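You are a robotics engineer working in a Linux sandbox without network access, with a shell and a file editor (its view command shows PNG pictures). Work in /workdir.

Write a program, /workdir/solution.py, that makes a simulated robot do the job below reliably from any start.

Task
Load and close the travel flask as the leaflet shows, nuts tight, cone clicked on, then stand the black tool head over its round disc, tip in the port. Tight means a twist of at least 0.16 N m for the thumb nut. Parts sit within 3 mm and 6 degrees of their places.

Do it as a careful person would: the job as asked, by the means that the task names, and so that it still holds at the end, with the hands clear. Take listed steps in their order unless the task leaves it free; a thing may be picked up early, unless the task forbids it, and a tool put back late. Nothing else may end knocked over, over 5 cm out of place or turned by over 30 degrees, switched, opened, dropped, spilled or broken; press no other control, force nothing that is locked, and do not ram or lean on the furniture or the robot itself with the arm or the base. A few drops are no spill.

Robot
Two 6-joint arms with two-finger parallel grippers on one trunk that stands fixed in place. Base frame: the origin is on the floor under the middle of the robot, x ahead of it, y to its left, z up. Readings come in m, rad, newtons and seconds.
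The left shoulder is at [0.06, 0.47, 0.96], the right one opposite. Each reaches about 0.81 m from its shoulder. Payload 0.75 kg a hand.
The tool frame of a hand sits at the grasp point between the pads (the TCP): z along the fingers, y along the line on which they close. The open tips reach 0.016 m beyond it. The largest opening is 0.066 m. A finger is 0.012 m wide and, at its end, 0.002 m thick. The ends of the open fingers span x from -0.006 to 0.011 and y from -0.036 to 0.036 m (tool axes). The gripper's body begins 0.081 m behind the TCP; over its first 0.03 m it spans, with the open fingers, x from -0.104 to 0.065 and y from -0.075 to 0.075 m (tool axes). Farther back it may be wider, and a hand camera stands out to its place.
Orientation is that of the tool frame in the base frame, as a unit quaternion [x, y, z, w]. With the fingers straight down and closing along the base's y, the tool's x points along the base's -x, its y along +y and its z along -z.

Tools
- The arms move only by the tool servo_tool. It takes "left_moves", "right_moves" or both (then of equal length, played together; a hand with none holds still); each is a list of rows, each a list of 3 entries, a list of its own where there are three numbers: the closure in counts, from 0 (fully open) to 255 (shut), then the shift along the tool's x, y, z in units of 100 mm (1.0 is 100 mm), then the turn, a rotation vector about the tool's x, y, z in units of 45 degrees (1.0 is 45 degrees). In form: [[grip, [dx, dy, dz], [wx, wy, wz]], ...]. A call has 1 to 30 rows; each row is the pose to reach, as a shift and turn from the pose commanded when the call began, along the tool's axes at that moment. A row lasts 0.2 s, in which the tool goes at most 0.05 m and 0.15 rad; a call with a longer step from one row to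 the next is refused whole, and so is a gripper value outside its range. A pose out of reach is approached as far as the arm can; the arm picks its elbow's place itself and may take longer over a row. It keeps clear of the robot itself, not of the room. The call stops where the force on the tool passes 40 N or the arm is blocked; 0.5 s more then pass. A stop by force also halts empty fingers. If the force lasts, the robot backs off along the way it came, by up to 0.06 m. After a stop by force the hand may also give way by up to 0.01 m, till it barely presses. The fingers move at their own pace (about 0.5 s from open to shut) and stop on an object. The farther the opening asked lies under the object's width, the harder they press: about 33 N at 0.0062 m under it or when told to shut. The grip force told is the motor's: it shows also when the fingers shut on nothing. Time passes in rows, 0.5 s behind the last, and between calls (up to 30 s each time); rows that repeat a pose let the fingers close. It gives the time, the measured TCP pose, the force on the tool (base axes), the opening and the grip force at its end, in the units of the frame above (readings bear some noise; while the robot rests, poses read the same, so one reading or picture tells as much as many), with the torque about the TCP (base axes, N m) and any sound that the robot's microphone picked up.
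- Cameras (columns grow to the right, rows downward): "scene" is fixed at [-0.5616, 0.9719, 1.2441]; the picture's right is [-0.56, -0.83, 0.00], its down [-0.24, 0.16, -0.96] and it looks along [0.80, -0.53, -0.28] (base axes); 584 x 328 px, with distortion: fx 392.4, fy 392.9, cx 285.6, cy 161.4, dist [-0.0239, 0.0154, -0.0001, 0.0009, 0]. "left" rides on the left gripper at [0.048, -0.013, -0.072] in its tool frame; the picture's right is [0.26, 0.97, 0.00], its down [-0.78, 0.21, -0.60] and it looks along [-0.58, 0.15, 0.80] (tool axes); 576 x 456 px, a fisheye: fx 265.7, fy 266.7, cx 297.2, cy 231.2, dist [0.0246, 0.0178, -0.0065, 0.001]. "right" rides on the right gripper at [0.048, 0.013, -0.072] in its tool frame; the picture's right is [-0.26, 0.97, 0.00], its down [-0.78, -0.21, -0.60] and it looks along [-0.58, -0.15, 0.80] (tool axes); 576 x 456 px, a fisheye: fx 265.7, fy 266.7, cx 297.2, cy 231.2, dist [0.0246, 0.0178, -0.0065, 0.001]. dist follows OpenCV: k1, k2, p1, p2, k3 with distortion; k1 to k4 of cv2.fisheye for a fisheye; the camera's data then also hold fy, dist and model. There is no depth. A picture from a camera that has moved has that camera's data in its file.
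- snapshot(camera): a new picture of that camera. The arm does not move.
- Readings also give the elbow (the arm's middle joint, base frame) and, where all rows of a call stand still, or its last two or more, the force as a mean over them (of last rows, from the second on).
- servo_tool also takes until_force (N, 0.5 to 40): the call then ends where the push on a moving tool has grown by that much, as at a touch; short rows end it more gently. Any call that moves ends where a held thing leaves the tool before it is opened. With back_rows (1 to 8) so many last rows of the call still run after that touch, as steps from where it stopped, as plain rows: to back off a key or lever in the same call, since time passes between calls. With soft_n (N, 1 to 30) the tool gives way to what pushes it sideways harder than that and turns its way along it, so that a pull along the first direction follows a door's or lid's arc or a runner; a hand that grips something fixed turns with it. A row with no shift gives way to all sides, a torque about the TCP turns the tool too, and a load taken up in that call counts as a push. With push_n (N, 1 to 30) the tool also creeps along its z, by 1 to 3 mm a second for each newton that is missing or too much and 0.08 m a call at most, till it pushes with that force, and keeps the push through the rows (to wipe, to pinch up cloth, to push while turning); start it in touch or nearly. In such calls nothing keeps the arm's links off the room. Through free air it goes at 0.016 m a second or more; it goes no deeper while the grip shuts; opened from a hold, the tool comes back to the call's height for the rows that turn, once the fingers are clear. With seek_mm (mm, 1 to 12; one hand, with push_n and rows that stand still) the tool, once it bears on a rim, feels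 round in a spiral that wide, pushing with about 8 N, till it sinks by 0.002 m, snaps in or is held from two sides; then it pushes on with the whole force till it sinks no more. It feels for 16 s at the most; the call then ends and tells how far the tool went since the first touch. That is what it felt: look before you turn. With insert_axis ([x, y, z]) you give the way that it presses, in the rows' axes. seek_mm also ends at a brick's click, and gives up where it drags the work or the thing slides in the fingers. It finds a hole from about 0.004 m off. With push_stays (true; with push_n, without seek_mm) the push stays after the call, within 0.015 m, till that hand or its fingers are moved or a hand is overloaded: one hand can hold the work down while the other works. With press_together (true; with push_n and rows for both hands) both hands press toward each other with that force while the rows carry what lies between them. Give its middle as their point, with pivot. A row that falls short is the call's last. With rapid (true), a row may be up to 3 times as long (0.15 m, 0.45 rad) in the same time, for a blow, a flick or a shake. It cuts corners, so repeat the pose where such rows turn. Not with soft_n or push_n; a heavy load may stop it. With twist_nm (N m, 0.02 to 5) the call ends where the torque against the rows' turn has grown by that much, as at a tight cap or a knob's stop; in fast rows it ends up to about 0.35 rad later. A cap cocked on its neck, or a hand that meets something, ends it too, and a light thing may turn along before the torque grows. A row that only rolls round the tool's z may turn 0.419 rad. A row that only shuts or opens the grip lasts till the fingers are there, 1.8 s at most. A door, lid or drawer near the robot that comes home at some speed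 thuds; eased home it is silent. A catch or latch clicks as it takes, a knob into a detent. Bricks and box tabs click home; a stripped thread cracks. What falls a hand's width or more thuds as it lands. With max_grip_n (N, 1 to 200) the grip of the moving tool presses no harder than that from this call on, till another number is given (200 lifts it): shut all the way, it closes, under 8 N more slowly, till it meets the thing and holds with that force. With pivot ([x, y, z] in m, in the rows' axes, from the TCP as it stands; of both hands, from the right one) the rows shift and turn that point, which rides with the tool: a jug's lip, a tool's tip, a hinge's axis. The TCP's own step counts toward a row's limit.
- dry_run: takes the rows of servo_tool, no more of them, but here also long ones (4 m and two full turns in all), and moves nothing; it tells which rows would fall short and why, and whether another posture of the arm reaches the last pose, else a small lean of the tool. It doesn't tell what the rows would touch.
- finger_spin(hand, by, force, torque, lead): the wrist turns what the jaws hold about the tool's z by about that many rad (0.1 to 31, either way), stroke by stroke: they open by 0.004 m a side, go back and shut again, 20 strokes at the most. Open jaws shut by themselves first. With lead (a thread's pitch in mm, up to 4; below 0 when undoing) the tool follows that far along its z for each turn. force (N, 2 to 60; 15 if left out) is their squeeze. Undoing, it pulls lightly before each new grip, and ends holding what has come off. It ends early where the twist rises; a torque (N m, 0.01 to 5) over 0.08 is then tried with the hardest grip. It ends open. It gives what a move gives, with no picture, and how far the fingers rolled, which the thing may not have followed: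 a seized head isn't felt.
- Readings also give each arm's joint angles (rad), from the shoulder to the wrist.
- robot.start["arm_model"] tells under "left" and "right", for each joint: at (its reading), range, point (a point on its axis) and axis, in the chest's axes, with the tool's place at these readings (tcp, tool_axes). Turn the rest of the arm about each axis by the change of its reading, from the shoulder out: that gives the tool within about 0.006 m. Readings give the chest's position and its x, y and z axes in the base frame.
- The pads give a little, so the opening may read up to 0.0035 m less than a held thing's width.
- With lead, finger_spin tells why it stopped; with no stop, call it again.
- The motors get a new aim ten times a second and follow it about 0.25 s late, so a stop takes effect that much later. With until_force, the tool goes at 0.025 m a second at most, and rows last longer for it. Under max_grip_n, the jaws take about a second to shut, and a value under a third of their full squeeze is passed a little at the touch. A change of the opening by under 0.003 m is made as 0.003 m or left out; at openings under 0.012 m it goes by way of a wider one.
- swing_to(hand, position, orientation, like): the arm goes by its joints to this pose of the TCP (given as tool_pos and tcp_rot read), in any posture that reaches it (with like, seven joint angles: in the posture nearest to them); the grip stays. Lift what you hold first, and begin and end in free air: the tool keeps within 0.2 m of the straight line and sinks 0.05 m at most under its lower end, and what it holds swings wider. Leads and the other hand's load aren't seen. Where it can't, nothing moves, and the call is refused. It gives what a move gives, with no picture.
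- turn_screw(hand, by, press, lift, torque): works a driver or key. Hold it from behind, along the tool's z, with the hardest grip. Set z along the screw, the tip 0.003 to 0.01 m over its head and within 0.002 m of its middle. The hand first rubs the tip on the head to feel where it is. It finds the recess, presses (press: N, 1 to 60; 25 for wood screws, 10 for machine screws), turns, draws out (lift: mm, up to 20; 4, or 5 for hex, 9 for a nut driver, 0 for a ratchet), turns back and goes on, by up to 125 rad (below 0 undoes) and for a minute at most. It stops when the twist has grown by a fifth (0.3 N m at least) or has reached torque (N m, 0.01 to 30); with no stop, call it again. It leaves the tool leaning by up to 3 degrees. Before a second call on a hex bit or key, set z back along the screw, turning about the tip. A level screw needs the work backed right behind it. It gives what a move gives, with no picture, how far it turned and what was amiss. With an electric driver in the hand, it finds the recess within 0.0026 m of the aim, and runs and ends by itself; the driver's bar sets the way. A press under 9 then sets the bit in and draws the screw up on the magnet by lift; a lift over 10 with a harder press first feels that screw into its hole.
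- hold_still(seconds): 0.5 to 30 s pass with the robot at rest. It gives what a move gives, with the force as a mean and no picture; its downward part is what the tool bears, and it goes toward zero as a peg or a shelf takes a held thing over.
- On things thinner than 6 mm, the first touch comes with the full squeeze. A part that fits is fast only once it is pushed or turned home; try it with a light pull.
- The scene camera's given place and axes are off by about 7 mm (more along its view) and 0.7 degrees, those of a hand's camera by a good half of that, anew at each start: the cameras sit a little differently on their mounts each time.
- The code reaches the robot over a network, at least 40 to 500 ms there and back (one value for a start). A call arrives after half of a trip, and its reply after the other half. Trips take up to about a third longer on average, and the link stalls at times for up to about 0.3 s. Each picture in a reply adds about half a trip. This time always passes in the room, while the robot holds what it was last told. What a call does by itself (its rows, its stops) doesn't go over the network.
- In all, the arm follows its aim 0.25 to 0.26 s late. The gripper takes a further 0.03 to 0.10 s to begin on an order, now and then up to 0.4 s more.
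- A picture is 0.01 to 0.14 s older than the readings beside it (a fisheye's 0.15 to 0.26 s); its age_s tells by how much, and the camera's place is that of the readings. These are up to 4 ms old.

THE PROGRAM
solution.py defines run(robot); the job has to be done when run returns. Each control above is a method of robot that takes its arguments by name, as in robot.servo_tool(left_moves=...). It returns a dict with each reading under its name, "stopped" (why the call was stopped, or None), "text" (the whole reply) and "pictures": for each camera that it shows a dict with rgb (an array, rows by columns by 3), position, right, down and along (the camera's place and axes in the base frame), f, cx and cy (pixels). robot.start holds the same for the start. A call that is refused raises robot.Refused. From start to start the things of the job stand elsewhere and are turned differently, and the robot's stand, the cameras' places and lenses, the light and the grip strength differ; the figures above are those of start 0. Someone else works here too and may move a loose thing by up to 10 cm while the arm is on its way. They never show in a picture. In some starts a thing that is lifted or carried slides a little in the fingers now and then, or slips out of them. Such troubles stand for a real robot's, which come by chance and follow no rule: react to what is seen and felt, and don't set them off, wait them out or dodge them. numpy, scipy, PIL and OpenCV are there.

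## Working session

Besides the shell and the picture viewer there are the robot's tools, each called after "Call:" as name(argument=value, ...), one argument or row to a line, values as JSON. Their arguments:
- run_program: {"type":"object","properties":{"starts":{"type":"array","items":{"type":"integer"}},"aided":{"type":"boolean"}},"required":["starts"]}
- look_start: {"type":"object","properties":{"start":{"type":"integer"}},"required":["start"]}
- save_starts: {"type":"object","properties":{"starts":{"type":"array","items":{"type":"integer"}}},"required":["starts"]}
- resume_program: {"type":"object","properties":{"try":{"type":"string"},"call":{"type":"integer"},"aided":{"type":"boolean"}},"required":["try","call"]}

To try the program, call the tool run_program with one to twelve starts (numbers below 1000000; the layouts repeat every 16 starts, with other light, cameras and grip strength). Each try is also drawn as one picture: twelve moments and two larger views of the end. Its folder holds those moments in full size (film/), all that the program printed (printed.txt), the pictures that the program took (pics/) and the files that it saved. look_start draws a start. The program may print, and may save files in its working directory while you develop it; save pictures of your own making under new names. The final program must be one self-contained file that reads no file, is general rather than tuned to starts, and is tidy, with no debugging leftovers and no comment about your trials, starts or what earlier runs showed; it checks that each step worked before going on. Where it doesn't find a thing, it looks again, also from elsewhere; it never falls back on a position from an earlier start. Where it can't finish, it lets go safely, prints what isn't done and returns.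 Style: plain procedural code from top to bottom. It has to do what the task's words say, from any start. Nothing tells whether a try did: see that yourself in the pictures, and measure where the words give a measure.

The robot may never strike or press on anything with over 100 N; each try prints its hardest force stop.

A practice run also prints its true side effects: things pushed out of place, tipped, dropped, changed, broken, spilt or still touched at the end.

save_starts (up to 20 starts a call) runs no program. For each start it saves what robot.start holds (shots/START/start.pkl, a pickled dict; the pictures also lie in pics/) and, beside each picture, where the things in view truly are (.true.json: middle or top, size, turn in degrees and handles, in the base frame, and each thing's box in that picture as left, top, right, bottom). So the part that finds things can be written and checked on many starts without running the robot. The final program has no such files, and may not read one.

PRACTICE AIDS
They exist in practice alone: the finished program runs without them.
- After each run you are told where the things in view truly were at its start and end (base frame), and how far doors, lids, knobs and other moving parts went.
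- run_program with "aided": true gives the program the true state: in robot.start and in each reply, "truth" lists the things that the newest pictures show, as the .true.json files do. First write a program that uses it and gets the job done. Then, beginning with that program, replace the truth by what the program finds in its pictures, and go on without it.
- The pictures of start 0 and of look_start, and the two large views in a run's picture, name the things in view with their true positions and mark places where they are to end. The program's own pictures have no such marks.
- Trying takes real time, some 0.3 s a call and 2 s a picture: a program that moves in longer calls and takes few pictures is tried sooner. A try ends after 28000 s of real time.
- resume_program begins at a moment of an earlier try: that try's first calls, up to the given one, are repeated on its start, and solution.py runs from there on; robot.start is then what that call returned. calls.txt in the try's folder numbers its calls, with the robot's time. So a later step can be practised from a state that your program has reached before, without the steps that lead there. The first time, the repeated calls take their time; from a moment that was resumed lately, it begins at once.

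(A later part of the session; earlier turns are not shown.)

```bash
cd /workdir && ls && wc -l src/*.py final.py && cat solution.py && cat t31.py | head -80
```

```text
L
N
R
S
T_005_start12.pkl
T_005_start9.pkl
__pycache__
ba.py
ba_cams.pkl
build.py
dev.py
e1.py
e2.py
e3.py
e4.py
ed.py
exp.py
exp_all.py
exp_cal.py
exp_fric.py
f1.py
f2.py
f3.py
f4.py
f5.py
final.py
geo.py
kin.py
lint.py
m1.pkl
m1.py
m10.py
m11.py
m12.py
m13.py
m2.py
m3.py
m4.py
m5.py
m6.py
m7.py
m8.py
m9.py
meas.py
mont.py
mv.py
p1.py
p2.py
p3.py
p4.py
pics
plot.py
runs
shots
show.py
sol.py
solution.py
src
src_026
src_029
src_030
start0
t1.py
t10.py
t11.py
t12.py
t13.py
t14.py
t15.py
t16.py
t17.py
t18.py
t19.py
t2.py
t20.py
t21.py
t22.py
t23.py
t24.py
t25.py
t26.py
t27.py
t28.py
t29.py
t3.py
t30.py
t31.py
t4.py
t5.py
t6.py
t7.py
t8.py
t9.py
tomo.py
toolT.pkl
v
   123 src/a_geometry.py
   171 src/b_shapes.py
   123 src/c_arm.py
   230 src/d_vision.py
   166 src/e_parts.py
   218 src/f_plan.py
   213 src/g_motion.py
   269 src/h_looking.py
   265 src/i_handling.py
   149 src/j_nuts.py
   136 src/k_job.py
  2054 final.py
  4117 total
import sys; sys.path.insert(0,'/workdir')
from dev import run
from dev import *
sol.note=lambda *a:None
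for d,ns,name in (('030_start88',(78,83,86),'teal puck'),('030_start81',(169,174,179),'orange puck')):
    V=[revive(f'runs/{d}/lk/{n:04d}.pkl') for n in ns]; revive(f'runs/{d}/lk/{ns[0]:04d}.pkl')
    for v in V: v.arm=[a for a in cell.arms if a.name==v.hand][0]
    p=[p for p in cell.parts if p.name==name][0]; known=p.pose; D.truth=V[0].truth; D.F=V[0].F
    for k in (1,2,3):
        t=time.time(); f=spot(p,V[:k],known,True); print(d,k,f and (describe(f.pose),round(f.support,2),round(f.colour,2),truth_of(p,f.pose)),round(time.time()-t))
    p.pose=f.pose; print('stem',take_table(p).min((1,2))); p.shape=PUCK_RIM; print('rim',take_table(p).min((1,2)))
```

```bash
cd /workdir && cat src/f_plan.py
```

```text
# ---------------------------------------------------------------- planning

LIFT, BACK_OFF, HOP_COST = 30 * MM, 45 * MM, 1.2
ROUND = turn(Z, np.arange(24) * 15 * DEG)
MARGINS = np.r_[np.tile(np.repeat(np.interp(FINGER[:, 0], (-0.05, 0.01), (4 * MM, 0.8 * MM)), 6), 2),
                np.full(len(PALM), 4 * MM)]


def pinch(height, beyond, pitch, skew=0, middle=PAD_MIDDLE):
    """The hand's pose on a turned part, gripping across its axis at a height, the tips so far beyond it.

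    With a positive pitch the hand leans so that its camera is raised. With a skew the fingers turn
    the part as they close.
    """
    return shift(z=height) @ turn(Y, np.pi + pitch) @ turn(Z, skew) @ shift(-middle, 0, beyond - FINGER_TIP)


def pinch_over(height, lowest, pitch, **options):
    """The same, as deep as keeps the finger tips over the lowest height."""
    beyond = (height - lowest - 6.5 * MM * abs(np.sin(pitch))) / np.cos(pitch)
    return pinch(height, np.clip(beyond, 3 * MM, 11 * MM), pitch, **options)


def allow_grips(shape, width, room, grips, spins=ROUND):
    """Give a shape its grips, each a pose of the hand and a cost, and the turns that leave it alike."""
    shape.width, shape.opening, shape.spins = width * MM, min(width * MM + room * MM, FULL_OPENING), spins
    shape.grips, shape.grip_costs = (np.array(column) for column in zip(*grips))


PITCHES = np.array([-52, -46, -40, -32, -24, -16, -8, 0, 8, 16, 24, 31, 37]) * DEG
# Grips from the side or from below, for parts that have fallen over.
SIDEWAYS = np.array([side * angle for angle in (64, 78, 92, 115, 140) for side in (-1, 1)]) * DEG
allow_grips(PUCK, 12.2, 14, [(pinch_over(37.5 * MM, 28 * MM, p), 0) for p in PITCHES]
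            + [(pinch(37.5 * MM, 5 * MM, p), 1) for p in SIDEWAYS[:6]])
allow_grips(NUT, 24, 12, [(pinch_over(10.5 * MM, 4 * MM, p, middle=PAD_MIDDLE * (p != 0)), 0) for p in PITCHES]
            + [(pinch(10.5 * MM, 5 * MM if abs(p) < 2 else 1.5 * MM, p), 0.3) for p in SIDEWAYS])
allow_grips(DISC, 25.8, 14, [(pinch_over(16 * MM, 10.8 * MM, p), 0) for p in PITCHES])
allow_grips(CONE, 53.5, 13, [(pinch_over(8 * MM, 2.5 * MM, p), 0) for p in PITCHES]
            + [(pinch(2 * MM, 6 * MM, p), 1) for p in SIDEWAYS])
allow_grips(LID, 48.2, 16, [(turn(Z, a * DEG) @ shift(y=side * 72.6 * MM) @ pinch_over(5 * MM, 1 * MM, p * DEG), 0)
                            for side in (-1, 1) for a in (-32 * side, -48 * side) for p in (-15, 0, 15)], ROUND[::12])
# A puck that has fallen over in the flask is fished out by the faces of its rim.
PUCK_RIM = Record(**{**vars(PUCK), "play": ((2, 2, 0.6), (2, 2, 0.1))})
allow_grips(PUCK_RIM, 17, 13, [(shift(z=8.5 * MM) @ turn(X, side * 90 * DEG) @ shift(-PAD_MIDDLE, 0, -27 * MM), 0)
                               for side in (-1, 1)])
# The tool head is carried near its centre of mass. Out of reach for that, it is first dragged by its thin tip.
allow_grips(TOOL, 29.5, 11.5, [(pinch(z * MM, 9 * MM, side * p * DEG), ((130 - z) / 30) ** 2) for side in (-1, 1)
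                               for z, p in ((112, 62), (117, 72), (122, 81), (124, 90), (124, 102), (124, 114))],
            turn(Z, np.arange(72) * 5 * DEG))
TOOL_TIP = Record(**{**vars(TOOL), "weight": 1, "balance": shift(z=28 * MM)})
allow_grips(TOOL_TIP, 12, 9, [(pinch(z * MM, 4.5 * MM, side * p * DEG), 0) for side in (-1, 1)
                              for z, p in ((28, 97), (28, 109), (24, 120))], TOOL.spins)


def room_at(points, without=()):
    """How far points are from the furniture and from all bodies but some parts."""
    low, high = points.reshape(-1, 3).min(0) - HALO / 2, points.reshape(-1, 3).max(0) + HALO / 2
    room = np.full(points.shape[:-1], HALO / 2)
    for corner, opposite in FURNITURE:
        if (corner < high).all() and (opposite > low).all():
            room = np.minimum(room, np.maximum(corner - points, points - opposite).max(-1))
    for shape, T in bodies(without):
        middle = (T @ shape.middle)[:3, 3]
        if length(middle - np.clip(middle, low, high)) < shape.size:
            room = np.minimum(room, distance(shape.hull or shape, T, points))
    return room


def clearance(arm, q, opening, without=(), load=None):
    """How much room the arm has to spare in postures q; load are points of a carried thing."""
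    tool = tool_pose(arm, q)
    hand = apply(tool, np.vstack([finger_points(opening).reshape(-1, 3), PALM]))
    elbow, wrist = ((arm.base @ nudge(arm.state[BASE]) @ T)[..., None, :3, 3] for T in links(q + arm.state[OFFSET])[:2])
    forearm = wrist + (elbow - wrist) * np.linspace(0, 0.8, 9)[:, None] - 22 * MM * UP
    palm = apply(forward(q), PALM) + arm.shoulder
    spare = np.min([(room_at(hand, without) - MARGINS).min(-1), room_at(forearm, without).min(-1) - 15 * MM,
                    np.maximum(palm[..., X] - PLATE_FRONT, palm[..., Z] - PLATE_TOP).min(-1) - 3 * MM], 0)
    return spare if load is None else np.minimum(spare, room_at(apply(tool, load), without).min(-1))


def posture_cost(arm, T, ease=0):
    """How awkward tool poses are: leaning, with a low camera, stretched or near a joint's end."""
    q = joints_for(arm, T)
    camera_height = unit(T[..., :3, :3] @ arm.mount[:3, 3])[..., 2]
    cost = (0.8 * (np.pi - lean(T)) ** 2 + 1.5 * ramp(camera_height, 0.75, -0.25) + 0.6 * ramp(q[..., 2], 0.85, 0.55)
            + 0.4 * ramp(q[..., 4], 0.7, 0.3) + 0.08 * q[..., 3] ** 2 + 0.015 * q[..., 5] ** 2
            + 0.6 * ramp(abs(q[..., 5]), 2.6, 3))
    return np.where(in_reach(q, ease), cost + 2 * ~in_reach(q), np.inf), q


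def working_cost(arm, part, T, lift=np.eye(4), eased=False):
    """The cost of taking or leaving a part with the hand at poses T; lift shifts the part clear of its place.

    Eased, the margins to the joints' ends and to other things may be used up.
    """
    ease, least = (0.05, -3.5 * MM) if eased else (0, 0)
    cost, q = posture_cost(arm, T, ease)
    cost[lean(T) < 95 * DEG] = np.inf
    aways = [joints_for(arm, away) for away in (lift @ T, T @ shift(z=-BACK_OFF))]
    for away in aways:
        within = in_reach(away, ease) | in_reach(away + 0.08 * ELBOW, ease)
        cost[~within | (abs(away - q).max(-1) > 0.7 + 3 * ease)] = np.inf
    spare = np.where(np.isfinite(cost), np.inf, -np.inf)
    for posture, allowance in zip([q, *aways], (0, 2 * MM, 2 * MM)):
        fine = spare > least
        if fine.any():
            spare[fine] = np.minimum(spare[fine], clearance(arm, posture[fine], part.shape.opening, [part]) + allowance)
    strain = (weight(q) + torques(q, forward(q)[..., :3, 3], -part.shape.weight * UP)) @ SHOULDER
    cost += 0.7 * np.clip(1 - spare / (5 * MM), 0, 2) ** 2 + 3 * ramp(strain, *SHOULDER_STRAIN)
    return np.where((spare > least) & (strain < SHOULDER_STRAIN[1] + 4 * ease), cost, np.inf)


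def ways_up(part, arm):
    """The ways to lift a part, the best first, each a list of shifts.

    They lead out of the flask, out from under its collar or, with the heavy tool head, first toward the shoulder.
    """
    skin = apply(inverse(cell.flask) @ part.pose, part.shape.skin)
    out, low, middle = length(skin[:, :2]).min(), skin[:, Z].min(), part.pose @ part.shape.balance
    beyond_board = min(middle[X, 3] - BOARD[1, X] - 30 * MM, 45 * MM)
    asides = [np.eye(4)]
    if low > FLOOR / 2:
        return [[shift(z=max(FLANGE + 10 * MM - low, LIFT))]]
    if out < FLASK.radius + 5 * MM:
        asides = [shift(*unit((middle - cell.flask)[:2, 3]) * (FLASK.radius + 8 * MM - out), 4 * MM)]
    elif part.shape is TOOL and beyond_board > 0:
        pull = unit((arm.base - middle)[:2, 3]) * beyond_board
        asides = [shift(*turn(Z, angle * DEG)[:2, :2] @ pull * share, 12 * MM)
                  for share in (1, 0.7, 0.4, 0) for angle in (0, 20, -20, 40, -40)]
    return [[aside, shift(z=LIFT) @ aside] for aside in asides]


def grip_table(part, T, lift, eased=False, spins=None):
    """For a part at pose T, the cost of each arm, grip and spin."""
    poses = T @ (part.shape.spins if spins is None else spins) @ part.shape.grips[:, None]
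    return np.array([working_cost(arm, part, poses, lift, eased) for arm in cell.arms]) + part.shape.grip_costs[:, None]


def free_spots(part, any_tilt=False):
    """Poses on the board in which a part can be put down for a new grip, each with a cost."""
    shape, leaning = part.shape, lean(part.pose) / DEG
    spots, tilts = [], [tilt for tilt in shape.rests if any_tilt or shape is TOOL or leaning > max(55, tilt - 15)]
    if shape is not TOOL:
        step = 30 * MM if tilts and not any_tilt else 15 * MM
        points = level_grid(BOARD[0] + 14 * MM, (BOARD[1, 0], 0.3 if shape is LID else 0), 0, step)
        spots = [frame(tipped(part.pose, UP)[:3, :3], point) for point in points.reshape(-1, 3)]
    for point in level_grid((-0.05, -0.29), (0.06, -0.15), 0, 0.045).reshape(-1, 3):
        axes = [(spin @ turn(Y, tilt * DEG))[:3, 2] for spin in ROUND[::3] for tilt in tilts]
        spots += [resting(shape, frame(tipped(part.pose, axis)[:3, :3]), point) for axis in axes]
    others, rated = bodies([part]) + PEGS, []
    for T in spots:
        skin = apply(T, shape.skin)
        beside_flask = length(skin[:, :2] - cell.flask[:2, 3]).min() - FLASK.radius - 3 * MM
        room = min(beside_flask, *(distance(*body, skin).min() for body in others))
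        edge = min((skin[:, :2] - BOARD[0]).min(), (BOARD[1] - skin[:, :2]).min())
        if room > 7 * MM and edge > (-0.5 * shape.radius if shape.radius > 20 * MM and lean(T) < DEG else 0):
            rated.append((T, 0.6 * ramp(room, 22 * MM, 5 * MM) + 0.3 * ramp(edge, 10 * MM, -10 * MM)))
    return rated


def take_table(part):
    """The cost of each arm, grip and spin for a part where it lies; grips like those that failed cost more."""
    lift, poses = ways_up(part, cell.arms[0])[-1][-1], part.pose @ part.shape.spins @ part.shape.grips[:, None]
    table = grip_table(part, part.pose, lift)
    if not np.isfinite(table.min()) and part.shape is not TOOL:
        table = grip_table(part, part.pose, lift, eased=True)
    for side, T in part.failed_grips:
        unlike = length(gap(T, poses.reshape(-1, 4, 4)) * [30, 30, 30, 1, 1, 1])
        table[side] += 2 * ramp(unlike, 0.8, 0).reshape(poses.shape[:2])
    return table


def new_hop(part, table, side, kind, **more):
    """A grip of some kind for an arm, at its best spin in a table of costs."""
    spin = part.shape.spins[table[side, kind].argmin()]
    return Record(side=side, kind=kind, grip=spin @ part.shape.grips[kind], **more)


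def plan(part, goal):
    """The next hop of the cheapest way to a goal: arm, hand pose, and where the part goes.

    Each hop that has been made raises the cost of another, and more so of one to the same spot.
    """
    take, end, hop_cost = take_table(part), cell.flask @ goal.on_flask, HOP_COST * (1 + len(goal.stops) ** 2 / 4)
    put = grip_table(part, end, shift(z=goal.rise)).min(-1) * goal.weight + goal.grip_costs
    ways = [(take.min(-1) + put, end)]
    if np.isfinite(take.min()) and ways[0][0].min() > take.min() + put.min() + hop_cost:
        spots, spins = free_spots(part), part.shape.spins[::len(part.shape.spins) // 25 + 1]
        tables = np.array([grip_table(part, T, shift(z=LIFT), spins=spins).min(-1) + cost
                           + sum(length((T - stop)[:3, 2:] @ [0.03, 1]) < 10 * MM for stop in goal.stops)
                           for T, cost in spots]).reshape((-1,) + put.shape)
        onward = np.minimum(put, (tables + (tables + put).min((1, 2), keepdims=True)).min(0, initial=np.inf) + hop_cost)
        ways += [(take.min(-1) + table + (table + onward).min() + hop_cost, T) for table, (T, _) in zip(tables, spots)]
    costs, place = min(ways, key=lambda way: way[0].min())
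    if not np.isfinite(costs.min()):
        return None
    note("cost", part, f"{costs.min():.2f}")
    return new_hop(part, take, *np.unravel_index(costs.argmin(), costs.shape), place=place, last=place is end)


def plan_drag(tool, arm, hand):
    """How to bring the tool head nearest to an arm that holds up its tip: a swing about its head, and then a pull."""
    head = shift(*apply(tool.pose, [[0, 0, 152 * MM]])[0])
    level = tipped(frame(tool.pose[:3, :3]), tool.pose[:3, Z] * [1, 1, 0.2])
    skin = apply(shift(z=2 * MM) @ head @ level @ shift(z=-152 * MM), TOOL.skin)
    best = np.inf, np.eye(4), np.eye(4)
    for swung in head @ turn(Z, np.arange(-45, 46, 7.5) * DEG) @ inverse(head):
        for pull in np.arange(10) * 10 * MM:
            pulled = swung @ shift(*-pull * tool.pose[:2, Z])
            ahead = apply(swung @ shift(*-(pull + 8 * MM) * tool.pose[:2, Z]), skin)
            if (room_at(ahead, [tool]).min() < 1 * MM
                    or abs(joints_for(arm, pulled @ hand) - joints_for(arm, hand)).max() > np.pi
                    or np.isinf(working_cost(arm, tool, (pulled @ hand)[None], eased=True)[0])):
                break
            far = length((pulled @ tool.pose @ TOOL.balance - arm.base)[:2, 3])
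            best = min(best, (far, swung, pulled), key=lambda option: option[0])
    note("drag", tool, f"{best[0]:.3f} {gap(np.eye(4), best[1])[5] / DEG:.0f} to {(best[2] @ tool.pose @ TOOL.balance)[:3, 3] * 1000}")
    return best[1:]
```

```bash
cd /workdir && cat src/i_handling.py src/k_job.py
```

```text
# ---------------------------------------------------------------- taking and placing

def squeeze(arm):
    arm.grip = 255
    play(arm, np.array([arm.aim] * 4))


def drop_from_hand(arm):
    """Note that a hand no longer holds its part."""
    part = arm.part
    part.pose, part.arm, arm.part = pose_of(part), None, None


def measure_in_hand(arm):
    """Look at the held part, and keep how it sits between the fingers, where it may have slid or swung down."""
    part = arm.part
    views, tool = [prospect(look(arm), part)], tool_pose(arm)
    shifts, turns = np.array(part.shape.play)
    found = fit_part(part, views, tool @ part.gripped, shifts, turns)
    swings = np.zeros(3) if believable(found) else np.r_[np.zeros(8), np.arange(-100, 101, 10) * DEG]
    pads = shift(PAD_MIDDLE, 0, 8 * MM)
    slid = best_fit(part, views, tool @ pads @ turn(Y, swings) @ inverse(pads) @ part.gripped,
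                    3 * shifts + [0, 0, 1.5 * len(swings) ** 0.5], 2.5 * turns)
    note("in hand", part, found)
    likely = ((slid.pose - found.pose) @ part.shape.balance)[Z, 3] < -1 * MM or found.support < 0.45
    if likely and slid.score > found.score + 0.12 and slid.support > max(found.support + 0.05, 0.4):
        found, part.gripped = slid, inverse(tool) @ slid.pose
        note("SLID", part, found)
    if found.support > 0.4:
        part.in_hand = inverse(tool) @ found.pose


def retreat(arm):
    """Draw a hand back along its fingers, or more steeply if something is in the way."""
    tool = tool_pose(arm)
    ways = [[shift(*BACK_OFF * unit(steep * UP - tool[:3, Z])) @ tool] for steep in (0, 0.5, 1.5, 10)]
    note("route" * (roomiest(arm, ways) is not ways[0]), None, "steep retreat")
    glide(arm, *roomiest(arm, ways), pace=FAST / 2)


def reach_for(part, hop):
    """Bring the open fingers round a part, looking on the way. Tells whether all went as planned."""
    arm, planned = cell.arms[hop.side], part.pose
    set_opening(arm, part.shape.opening)
    travel(arm, part.pose @ hop.grip @ shift(z=-BACK_OFF))
    for away in (14 * MM, 0):
        view = look(arm)
        if not refit(part, [view]):
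            search(part, [view])
            return False
        if length(gap(planned, part.pose) * [1, 1, 1, 0.04, 0.04, 0]) > 7 * MM or (away and others_moved(view, part)):
            return False
        glide(arm, part.pose @ hop.grip @ shift(z=-away))
    steer(arm, part.pose @ hop.grip, 1.3 * MM, tries=2)
    return True


def grasp(part, hop):
    """Grip a part as planned. Tells whether the fingers have it."""
    arm = cell.arms[hop.side]
    if not reach_for(part, hop):
        return False
    miss = gap(part.pose @ hop.grip, tool_pose(arm))
    note("grip", part, miss)
    if length(miss[:3]) < 4.5 * MM:
        squeeze(arm)
        if holds(arm, part.shape):
            return True
    part.failed_grips.append((hop.side, part.pose @ hop.grip))
    set_opening(arm, part.shape.opening)
    retreat(arm)
    return False


def take(part, hop):
    """Grip a part as planned and lift it. Tells whether the hand has it."""
    if not grasp(part, hop):
        return False
    arm = cell.arms[hop.side]
    start, ways = tool_pose(arm), ways_up(part, arm)
    part.in_hand = inverse(start) @ part.pose
    part.in_hand[Y, 3] = inverse(hop.grip)[Y, 3]
    if part.shape is not LID and part.shape is not PUCK_RIM:
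        part.in_hand = tipped(part.in_hand, unit(part.in_hand[:3, Z] * [1, 0, 1]))
        part.in_hand = part.in_hand @ turn(Z, np.arctan2(-part.in_hand[Y, X], part.in_hand[Y, Y]))
    part.gripped, part.arm, arm.part = part.in_hand, arm, part
    way = roomiest(arm, [[step @ start for step in way] for way in ways])
    glide(arm, *way)
    note("risen", part, f"{(tool_pose(arm) - start)[Z, 3] * 1000:.0f} of {(way[-1] - start)[:3, 3] * 1000}")
    if (way[-1] - tool_pose(arm))[Z, 3] > 18 * MM:
        glide(arm, shift(z=(start - tool_pose(arm))[Z, 3]) @ tool_pose(arm))
        part.failed_grips.append((hop.side, start))
        let_go(arm)
        return False
    measure_in_hand(arm)
    return True


def drag(tool, hop):
    """Drag the tool head by its gripped tip, while its heavy end stays on the bench."""
    arm = cell.arms[hop.side]
    start = shift(z=11 * MM) @ tool_pose(arm)
    swung, pulled = plan_drag(tool, arm, start)
    glide(arm, start, between(start, swung @ start, 0.5), swung @ start, pulled @ start)
    dragged = tool_pose(arm) @ inverse(start) @ tool.pose
    heading = turn(Z, np.arctan2(*dragged[1::-1, Z]) - np.arctan2(*tool.pose[1::-1, Z]))
    tool.pose = resting(TOOL, heading @ frame(tool.pose[:3, :3]), (dragged @ TOOL.middle)[:2, 3])
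    glide(arm, tool.pose @ hop.grip, pace=CREEP)
    set_opening(arm, TOOL_TIP.opening)
    retreat(arm)


def best_turn(part, T, rise):
    """The turn of pose T in which the hand can best leave the part that it holds; None if there is none."""
    poses = T @ part.shape.spins
    cost = working_cost(part.arm, part, poses @ inverse(part.in_hand), shift(z=rise), eased=True)
    return poses[cost.argmin()] if np.isfinite(cost.min()) else None


def hover(part, place, height):
    """Bring a held part over its place, looking and correcting till it hangs there."""
    arm = part.arm
    for _ in range(3):
        glide(arm, shift(z=height) @ place @ inverse(part.in_hand))
        measure_in_hand(arm)
        miss = (pose_of(part) - place)[:2, 3]
        note("hover", part, miss)
        if length(miss) < 1 * MM:
            break


def let_go(arm):
    shape = arm.part.shape
    drop_from_hand(arm)
    set_opening(arm, shape.opening)
    retreat(arm)


def height_over(part, place):
    return pose_of(part)[2, 3] - place[2, 3]


def sink(part, place):
    """Lower a held part into its place, a little at a time, till it is there or meets something."""
    start = height_over(part, place)
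    for height in np.linspace(start, -1.5 * MM, int(abs(start) / (12 * MM)) + 2)[1:]:
        glide(part.arm, shift(z=height) @ place @ inverse(part.in_hand), pace=CREEP)
        if height_over(part, place) > height + 4 * MM:
            break
    note("sunk", part, gap(place, pose_of(part)))
    note("force", part, part.arm.force / 1000)


def feel_for_hole(arm):
    play(arm, np.array([arm.aim] * 3), push_n=6, seek_mm=4, insert_axis=(-tool_pose(arm)[Z, :3]).tolist())


def insert(part, place, depth):
    """Lower a held part into a seat that is so deep. Gives the seat's pose, or None if the part does not go in."""
    arm, on_flask = part.arm, inverse(cell.flask) @ place
    for attempt in range(6):
        hover(part, place, depth + 3 * MM)
        sink(part, place)
        if height_over(part, place) > 2.5 * MM and attempt % 2 and part.shape is not TOOL:
            feel_for_hole(arm)
            note("sought", part, gap(place, pose_of(part)))
        if height_over(part, place) < (2.5 * MM if attempt < 2 else min(0.6 * depth, 5 * MM)):
            return place
        if attempt % 2:
            glide(arm, shift(z=depth + 15 * MM) @ place @ inverse(part.in_hand))
            cell.flask_still = False
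            cell.flask_still = fit_flask(look(arm), 10)
            place = cell.flask @ on_flask
            if not cell.flask_still:
                break
    return None


def lies_at(part, T, place):
    """Whether a part seen at pose T lies in its place; if so, that is kept as its pose."""
    off = gap(place @ part.shape.middle, T @ part.shape.middle)
    fine = length(off[:3]) < 3 * MM and length(off[3:5]) < 6 * DEG
    if fine:
        part.pose = frame(place[:3, :3], (*(T @ part.shape.middle)[:2, 3], place[Z, 3]))
    return fine


def sits_in(part, place, view):
    """Whether a picture shows a part in its place."""
    found = fit_part(part, [prospect(view, part)], place, 1.5, (2, 2, 0.1))
    note("refit", part, found)
    return found.support > 0.4 and found.filled > 0.25 and lies_at(part, found.pose, place)


def carry(part, T, rise):
    """Take a held part to above a pose, turned to suit the hand. Gives that turn; None if the grip allows none."""
    for _ in range(3):
        place, before = best_turn(part, T, rise), part.in_hand
        if place is None:
            return None
        travel(part.arm, shift(z=rise) @ place @ inverse(before))
        measure_in_hand(part.arm)
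        if length(gap(before, part.in_hand) * [1, 1, 1, 0.06, 0.06, 0]) < 12 * MM:
            return place
    return None


def set_down(part, wished):
    """Put a held part down on the board, as near to a wished pose as is free."""
    arm, tried = part.arm, []
    for _ in range(5):
        spots = sorted(free_spots(part, any_tilt=True), key=lambda spot: (
            spot[1] + length(gap(wished, spot[0]) * [30, 30, 0, 3, 3, 0]) + 2 * max(lean(spot[0]) - lean(wished), 0)))
        spot = next((T for T, _ in spots if all(length((T - other)[:2, 3]) > 20 * MM for other in tried)
                     and best_turn(part, T, LIFT) is not None), None)
        if spot is None:
            break
        place = carry(part, spot, LIFT)
        if place is None or others_moved(arm.view, part):
            continue
        glide(arm, shift(z=5 * MM) @ place @ inverse(part.in_hand))
        sink(part, place)
        if height_over(part, place) < 5 * MM:
            return let_go(arm)
        tried.append(spot)
        glide(arm, shift(z=LIFT) @ tool_pose(arm))
        measure_in_hand(arm)
    raise Trouble(f"there is no room to put the {part.name} down")


def dislodge(part):
    """Move a part that no usual grip reaches: the tool head by its tip, a puck by its rim."""
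    shape = part.shape
    part.shape = TOOL_TIP if shape is TOOL else PUCK_RIM if shape is PUCK else shape
    try:
        table = take_table(part)
        if part.shape is shape or not np.isfinite(table.min()):
            raise Trouble(f"no hand can bring the {part.name} to its place")
        hop = new_hop(part, table, *np.unravel_index(table.argmin(), table.shape)[:2])
        if shape is TOOL and grasp(part, hop):
            drag(part, hop)
        if shape is PUCK and take(part, hop):
            set_down(part, shift(0, -0.2) @ turn(Y, 45 * DEG))
    finally:
        part.shape = shape


def fetch(part, goal):
    """Bring a part to above its goal, setting it down between grips if need be. Gives the turn of the goal to use."""
    for _ in range(16):
        hop = plan(part, goal)
        if hop is None:
            dislodge(part)
            continue
        note("plan", part, f"{hop.side} last {hop.last} to {hop.place[:3, 3] * 1000} {lean(hop.place) / DEG:.0f} lean {180 - lean(part.pose @ hop.grip) / DEG:.0f}")
        if not take(part, hop):
            continue
        if hop.last:
            place = carry(part, cell.flask @ goal.on_flask, goal.rise)
            if place is not None:
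                return place
            goal.grip_costs[hop.side, hop.kind] += 2
        set_down(part, part.pose if hop.last else hop.place)
        goal.stops.append(part.pose)
    raise Trouble(f"the {part.name} could not be gripped")
# ---------------------------------------------------------------- the job

PARTS = [("lid", LID, "white"), ("disc", DISC, "white"), ("teal puck", PUCK, "teal"), ("purple puck", PUCK, "purple"),
         ("orange puck", PUCK, "orange"), ("tool head", TOOL, "black"), ("cone", CONE, "black"),
         ("first nut", NUT, "brass"), ("second nut", NUT, "brass")]


def set_up(robot):
    cell.robot, cell.flask, cell.flask_still, cell.sounds = robot, np.eye(4), True, []
    cell.arms = [new_arm("left", 1), new_arm("right", -1)]
    cell.parts = [Record(name=name, shape=shape, colour=colour, pose=None, arm=None, seat=None, seated=False,
                         failed_grips=[]) for name, shape, colour in PARTS]
    take_readings(robot.start)
    for arm in cell.arms:
        lose_aim(arm)


def recover(part):
    """Get the hand out of the way after a part has slipped from it, and find the part."""
    arm = part.arm
    drop_from_hand(arm)
    set_opening(arm, part.shape.opening)
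    retreat(arm)
    search(part, [look(arm)])


def try_to_put_in(part, goal):
    """Fetch a part, lower it into its place and let go. Tells whether a picture then shows it there."""
    if not cell.flask_still:
        follow_flask()
    place = fetch(part, goal)
    arm, place = part.arm, insert(part, place, goal.depth)
    if place is None:
        set_down(part, part.pose)
        cell.flask_still = False
        return False
    let_go(arm)
    if sits_in(part, place, look(arm)):
        return True
    search(part, [arm.view])
    return lies_at(part, part.pose, place)


def put_in(part, place, rise, depth, weight=2, grip_costs=0):
    """Bring a part to a place on the flask, into a seat that is so deep, lowering it from a height of rise.

    weight tells how much an easy pose of the hand counts there, grip_costs which grips are less welcome.
    """
    goal = Record(on_flask=inverse(cell.flask) @ place, rise=rise, depth=depth, weight=weight, stops=[],
                  grip_costs=np.zeros((len(cell.arms), len(part.shape.grips))) + grip_costs)
    for _ in range(8):
        try:
            part.seated = try_to_put_in(part, goal)
        except Lost:
            recover(part)
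            part.seated = lies_at(part, part.pose, cell.flask @ goal.on_flask)
        if part.seated:
            return
    raise Trouble(f"the {part.name} does not go into its place")


def load_puck(puck):
    put_in(puck, cell.flask @ puck.seat, 62 * MM, 8 * MM)


def lay_lid(lid):
    put_in(lid, cell.flask @ shift(z=FLANGE), 40 * MM, 26 * MM)


def fasten_nut(nut, side):
    stud = shift(0, side * STUD_OFFSET, STUD_TOP)
    put_in(nut, cell.flask @ stud @ shift(z=-6 * MM), 26 * MM, 6 * MM, 4, 3 * (lean(NUT.grips) < 179 * DEG))
    screw_down(nut, shift(0, side * STUD_OFFSET, FLANGE + LID_TOP + 0.7 * MM))


def lay_disc(disc, lid):
    put_in(disc, lid.pose @ shift(z=RECESS), 35 * MM, LID_TOP - RECESS)


def fasten_cone(cone, disc):
    cell.sounds.clear()
    put_in(cone, disc.pose @ shift(z=DISC_TOP + 1 * MM), 30 * MM, 11 * MM)
    click_on(cone)


def stand_tool(tool, cone):
    put_in(tool, cone.pose @ shift(z=CONE.height - 46 * MM), 75 * MM, 51 * MM, 1, 2 * TOOL.grip_costs)


def steps():
    lid, disc, teal, purple, orange, tool, cone, first_nut, second_nut = cell.parts
    return [("find the flask", find_flask), ("find the parts", survey),
            ("load the teal puck", load_puck, teal), ("load the purple puck", load_puck, purple),
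            ("load the orange puck", load_puck, orange), ("lay the lid on", lay_lid, lid),
            ("tighten the first nut", fasten_nut, first_nut, 1),
            ("tighten the second nut", fasten_nut, second_nut, -1),
            ("lay the disc in", lay_disc, disc, lid), ("click the cone on", fasten_cone, cone, disc),
            ("stand the tool head in the port", stand_tool, tool, cone)]


def lay_down(part):
    """Lower a held part straight down till it meets something, and let go."""
    drops = np.arange(400) * MM
    room = room_at(apply(shift(z=-drops) @ pose_of(part), part.shape.skin), [part]).min(1)
    glide(part.arm, shift(z=-drops[np.argmax(room < 1 * MM)]) @ tool_pose(part.arm))
    let_go(part.arm)


def clear_hand(arm):
    """Put down what a hand still holds, and take the hand away from the work."""
    with suppress(*MISHAPS):
        if arm.part:
            set_down(arm.part, arm.part.pose)
    with suppress(*MISHAPS):
        if arm.part:
            lay_down(arm.part)
    with suppress(*MISHAPS):
        if arm.part:
            drop_from_hand(arm)
        if arm.grip == 255:
            set_opening(arm, arm.opening + 12 * MM)
        park(arm)


def run(robot):
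    set_up(robot)
    to_do = steps()
    try:
        while to_do:
            _, step, *arguments = to_do[0]
            step(*arguments)
            to_do.pop(0)
    except MISHAPS as mishap:
        print(f"Stopped: {mishap}. Not done: {', '.join(name for name, *_ in to_do)}.")
    for arm in sorted(cell.arms, key=lambda arm: arm.parked):
        clear_hand(arm)
```

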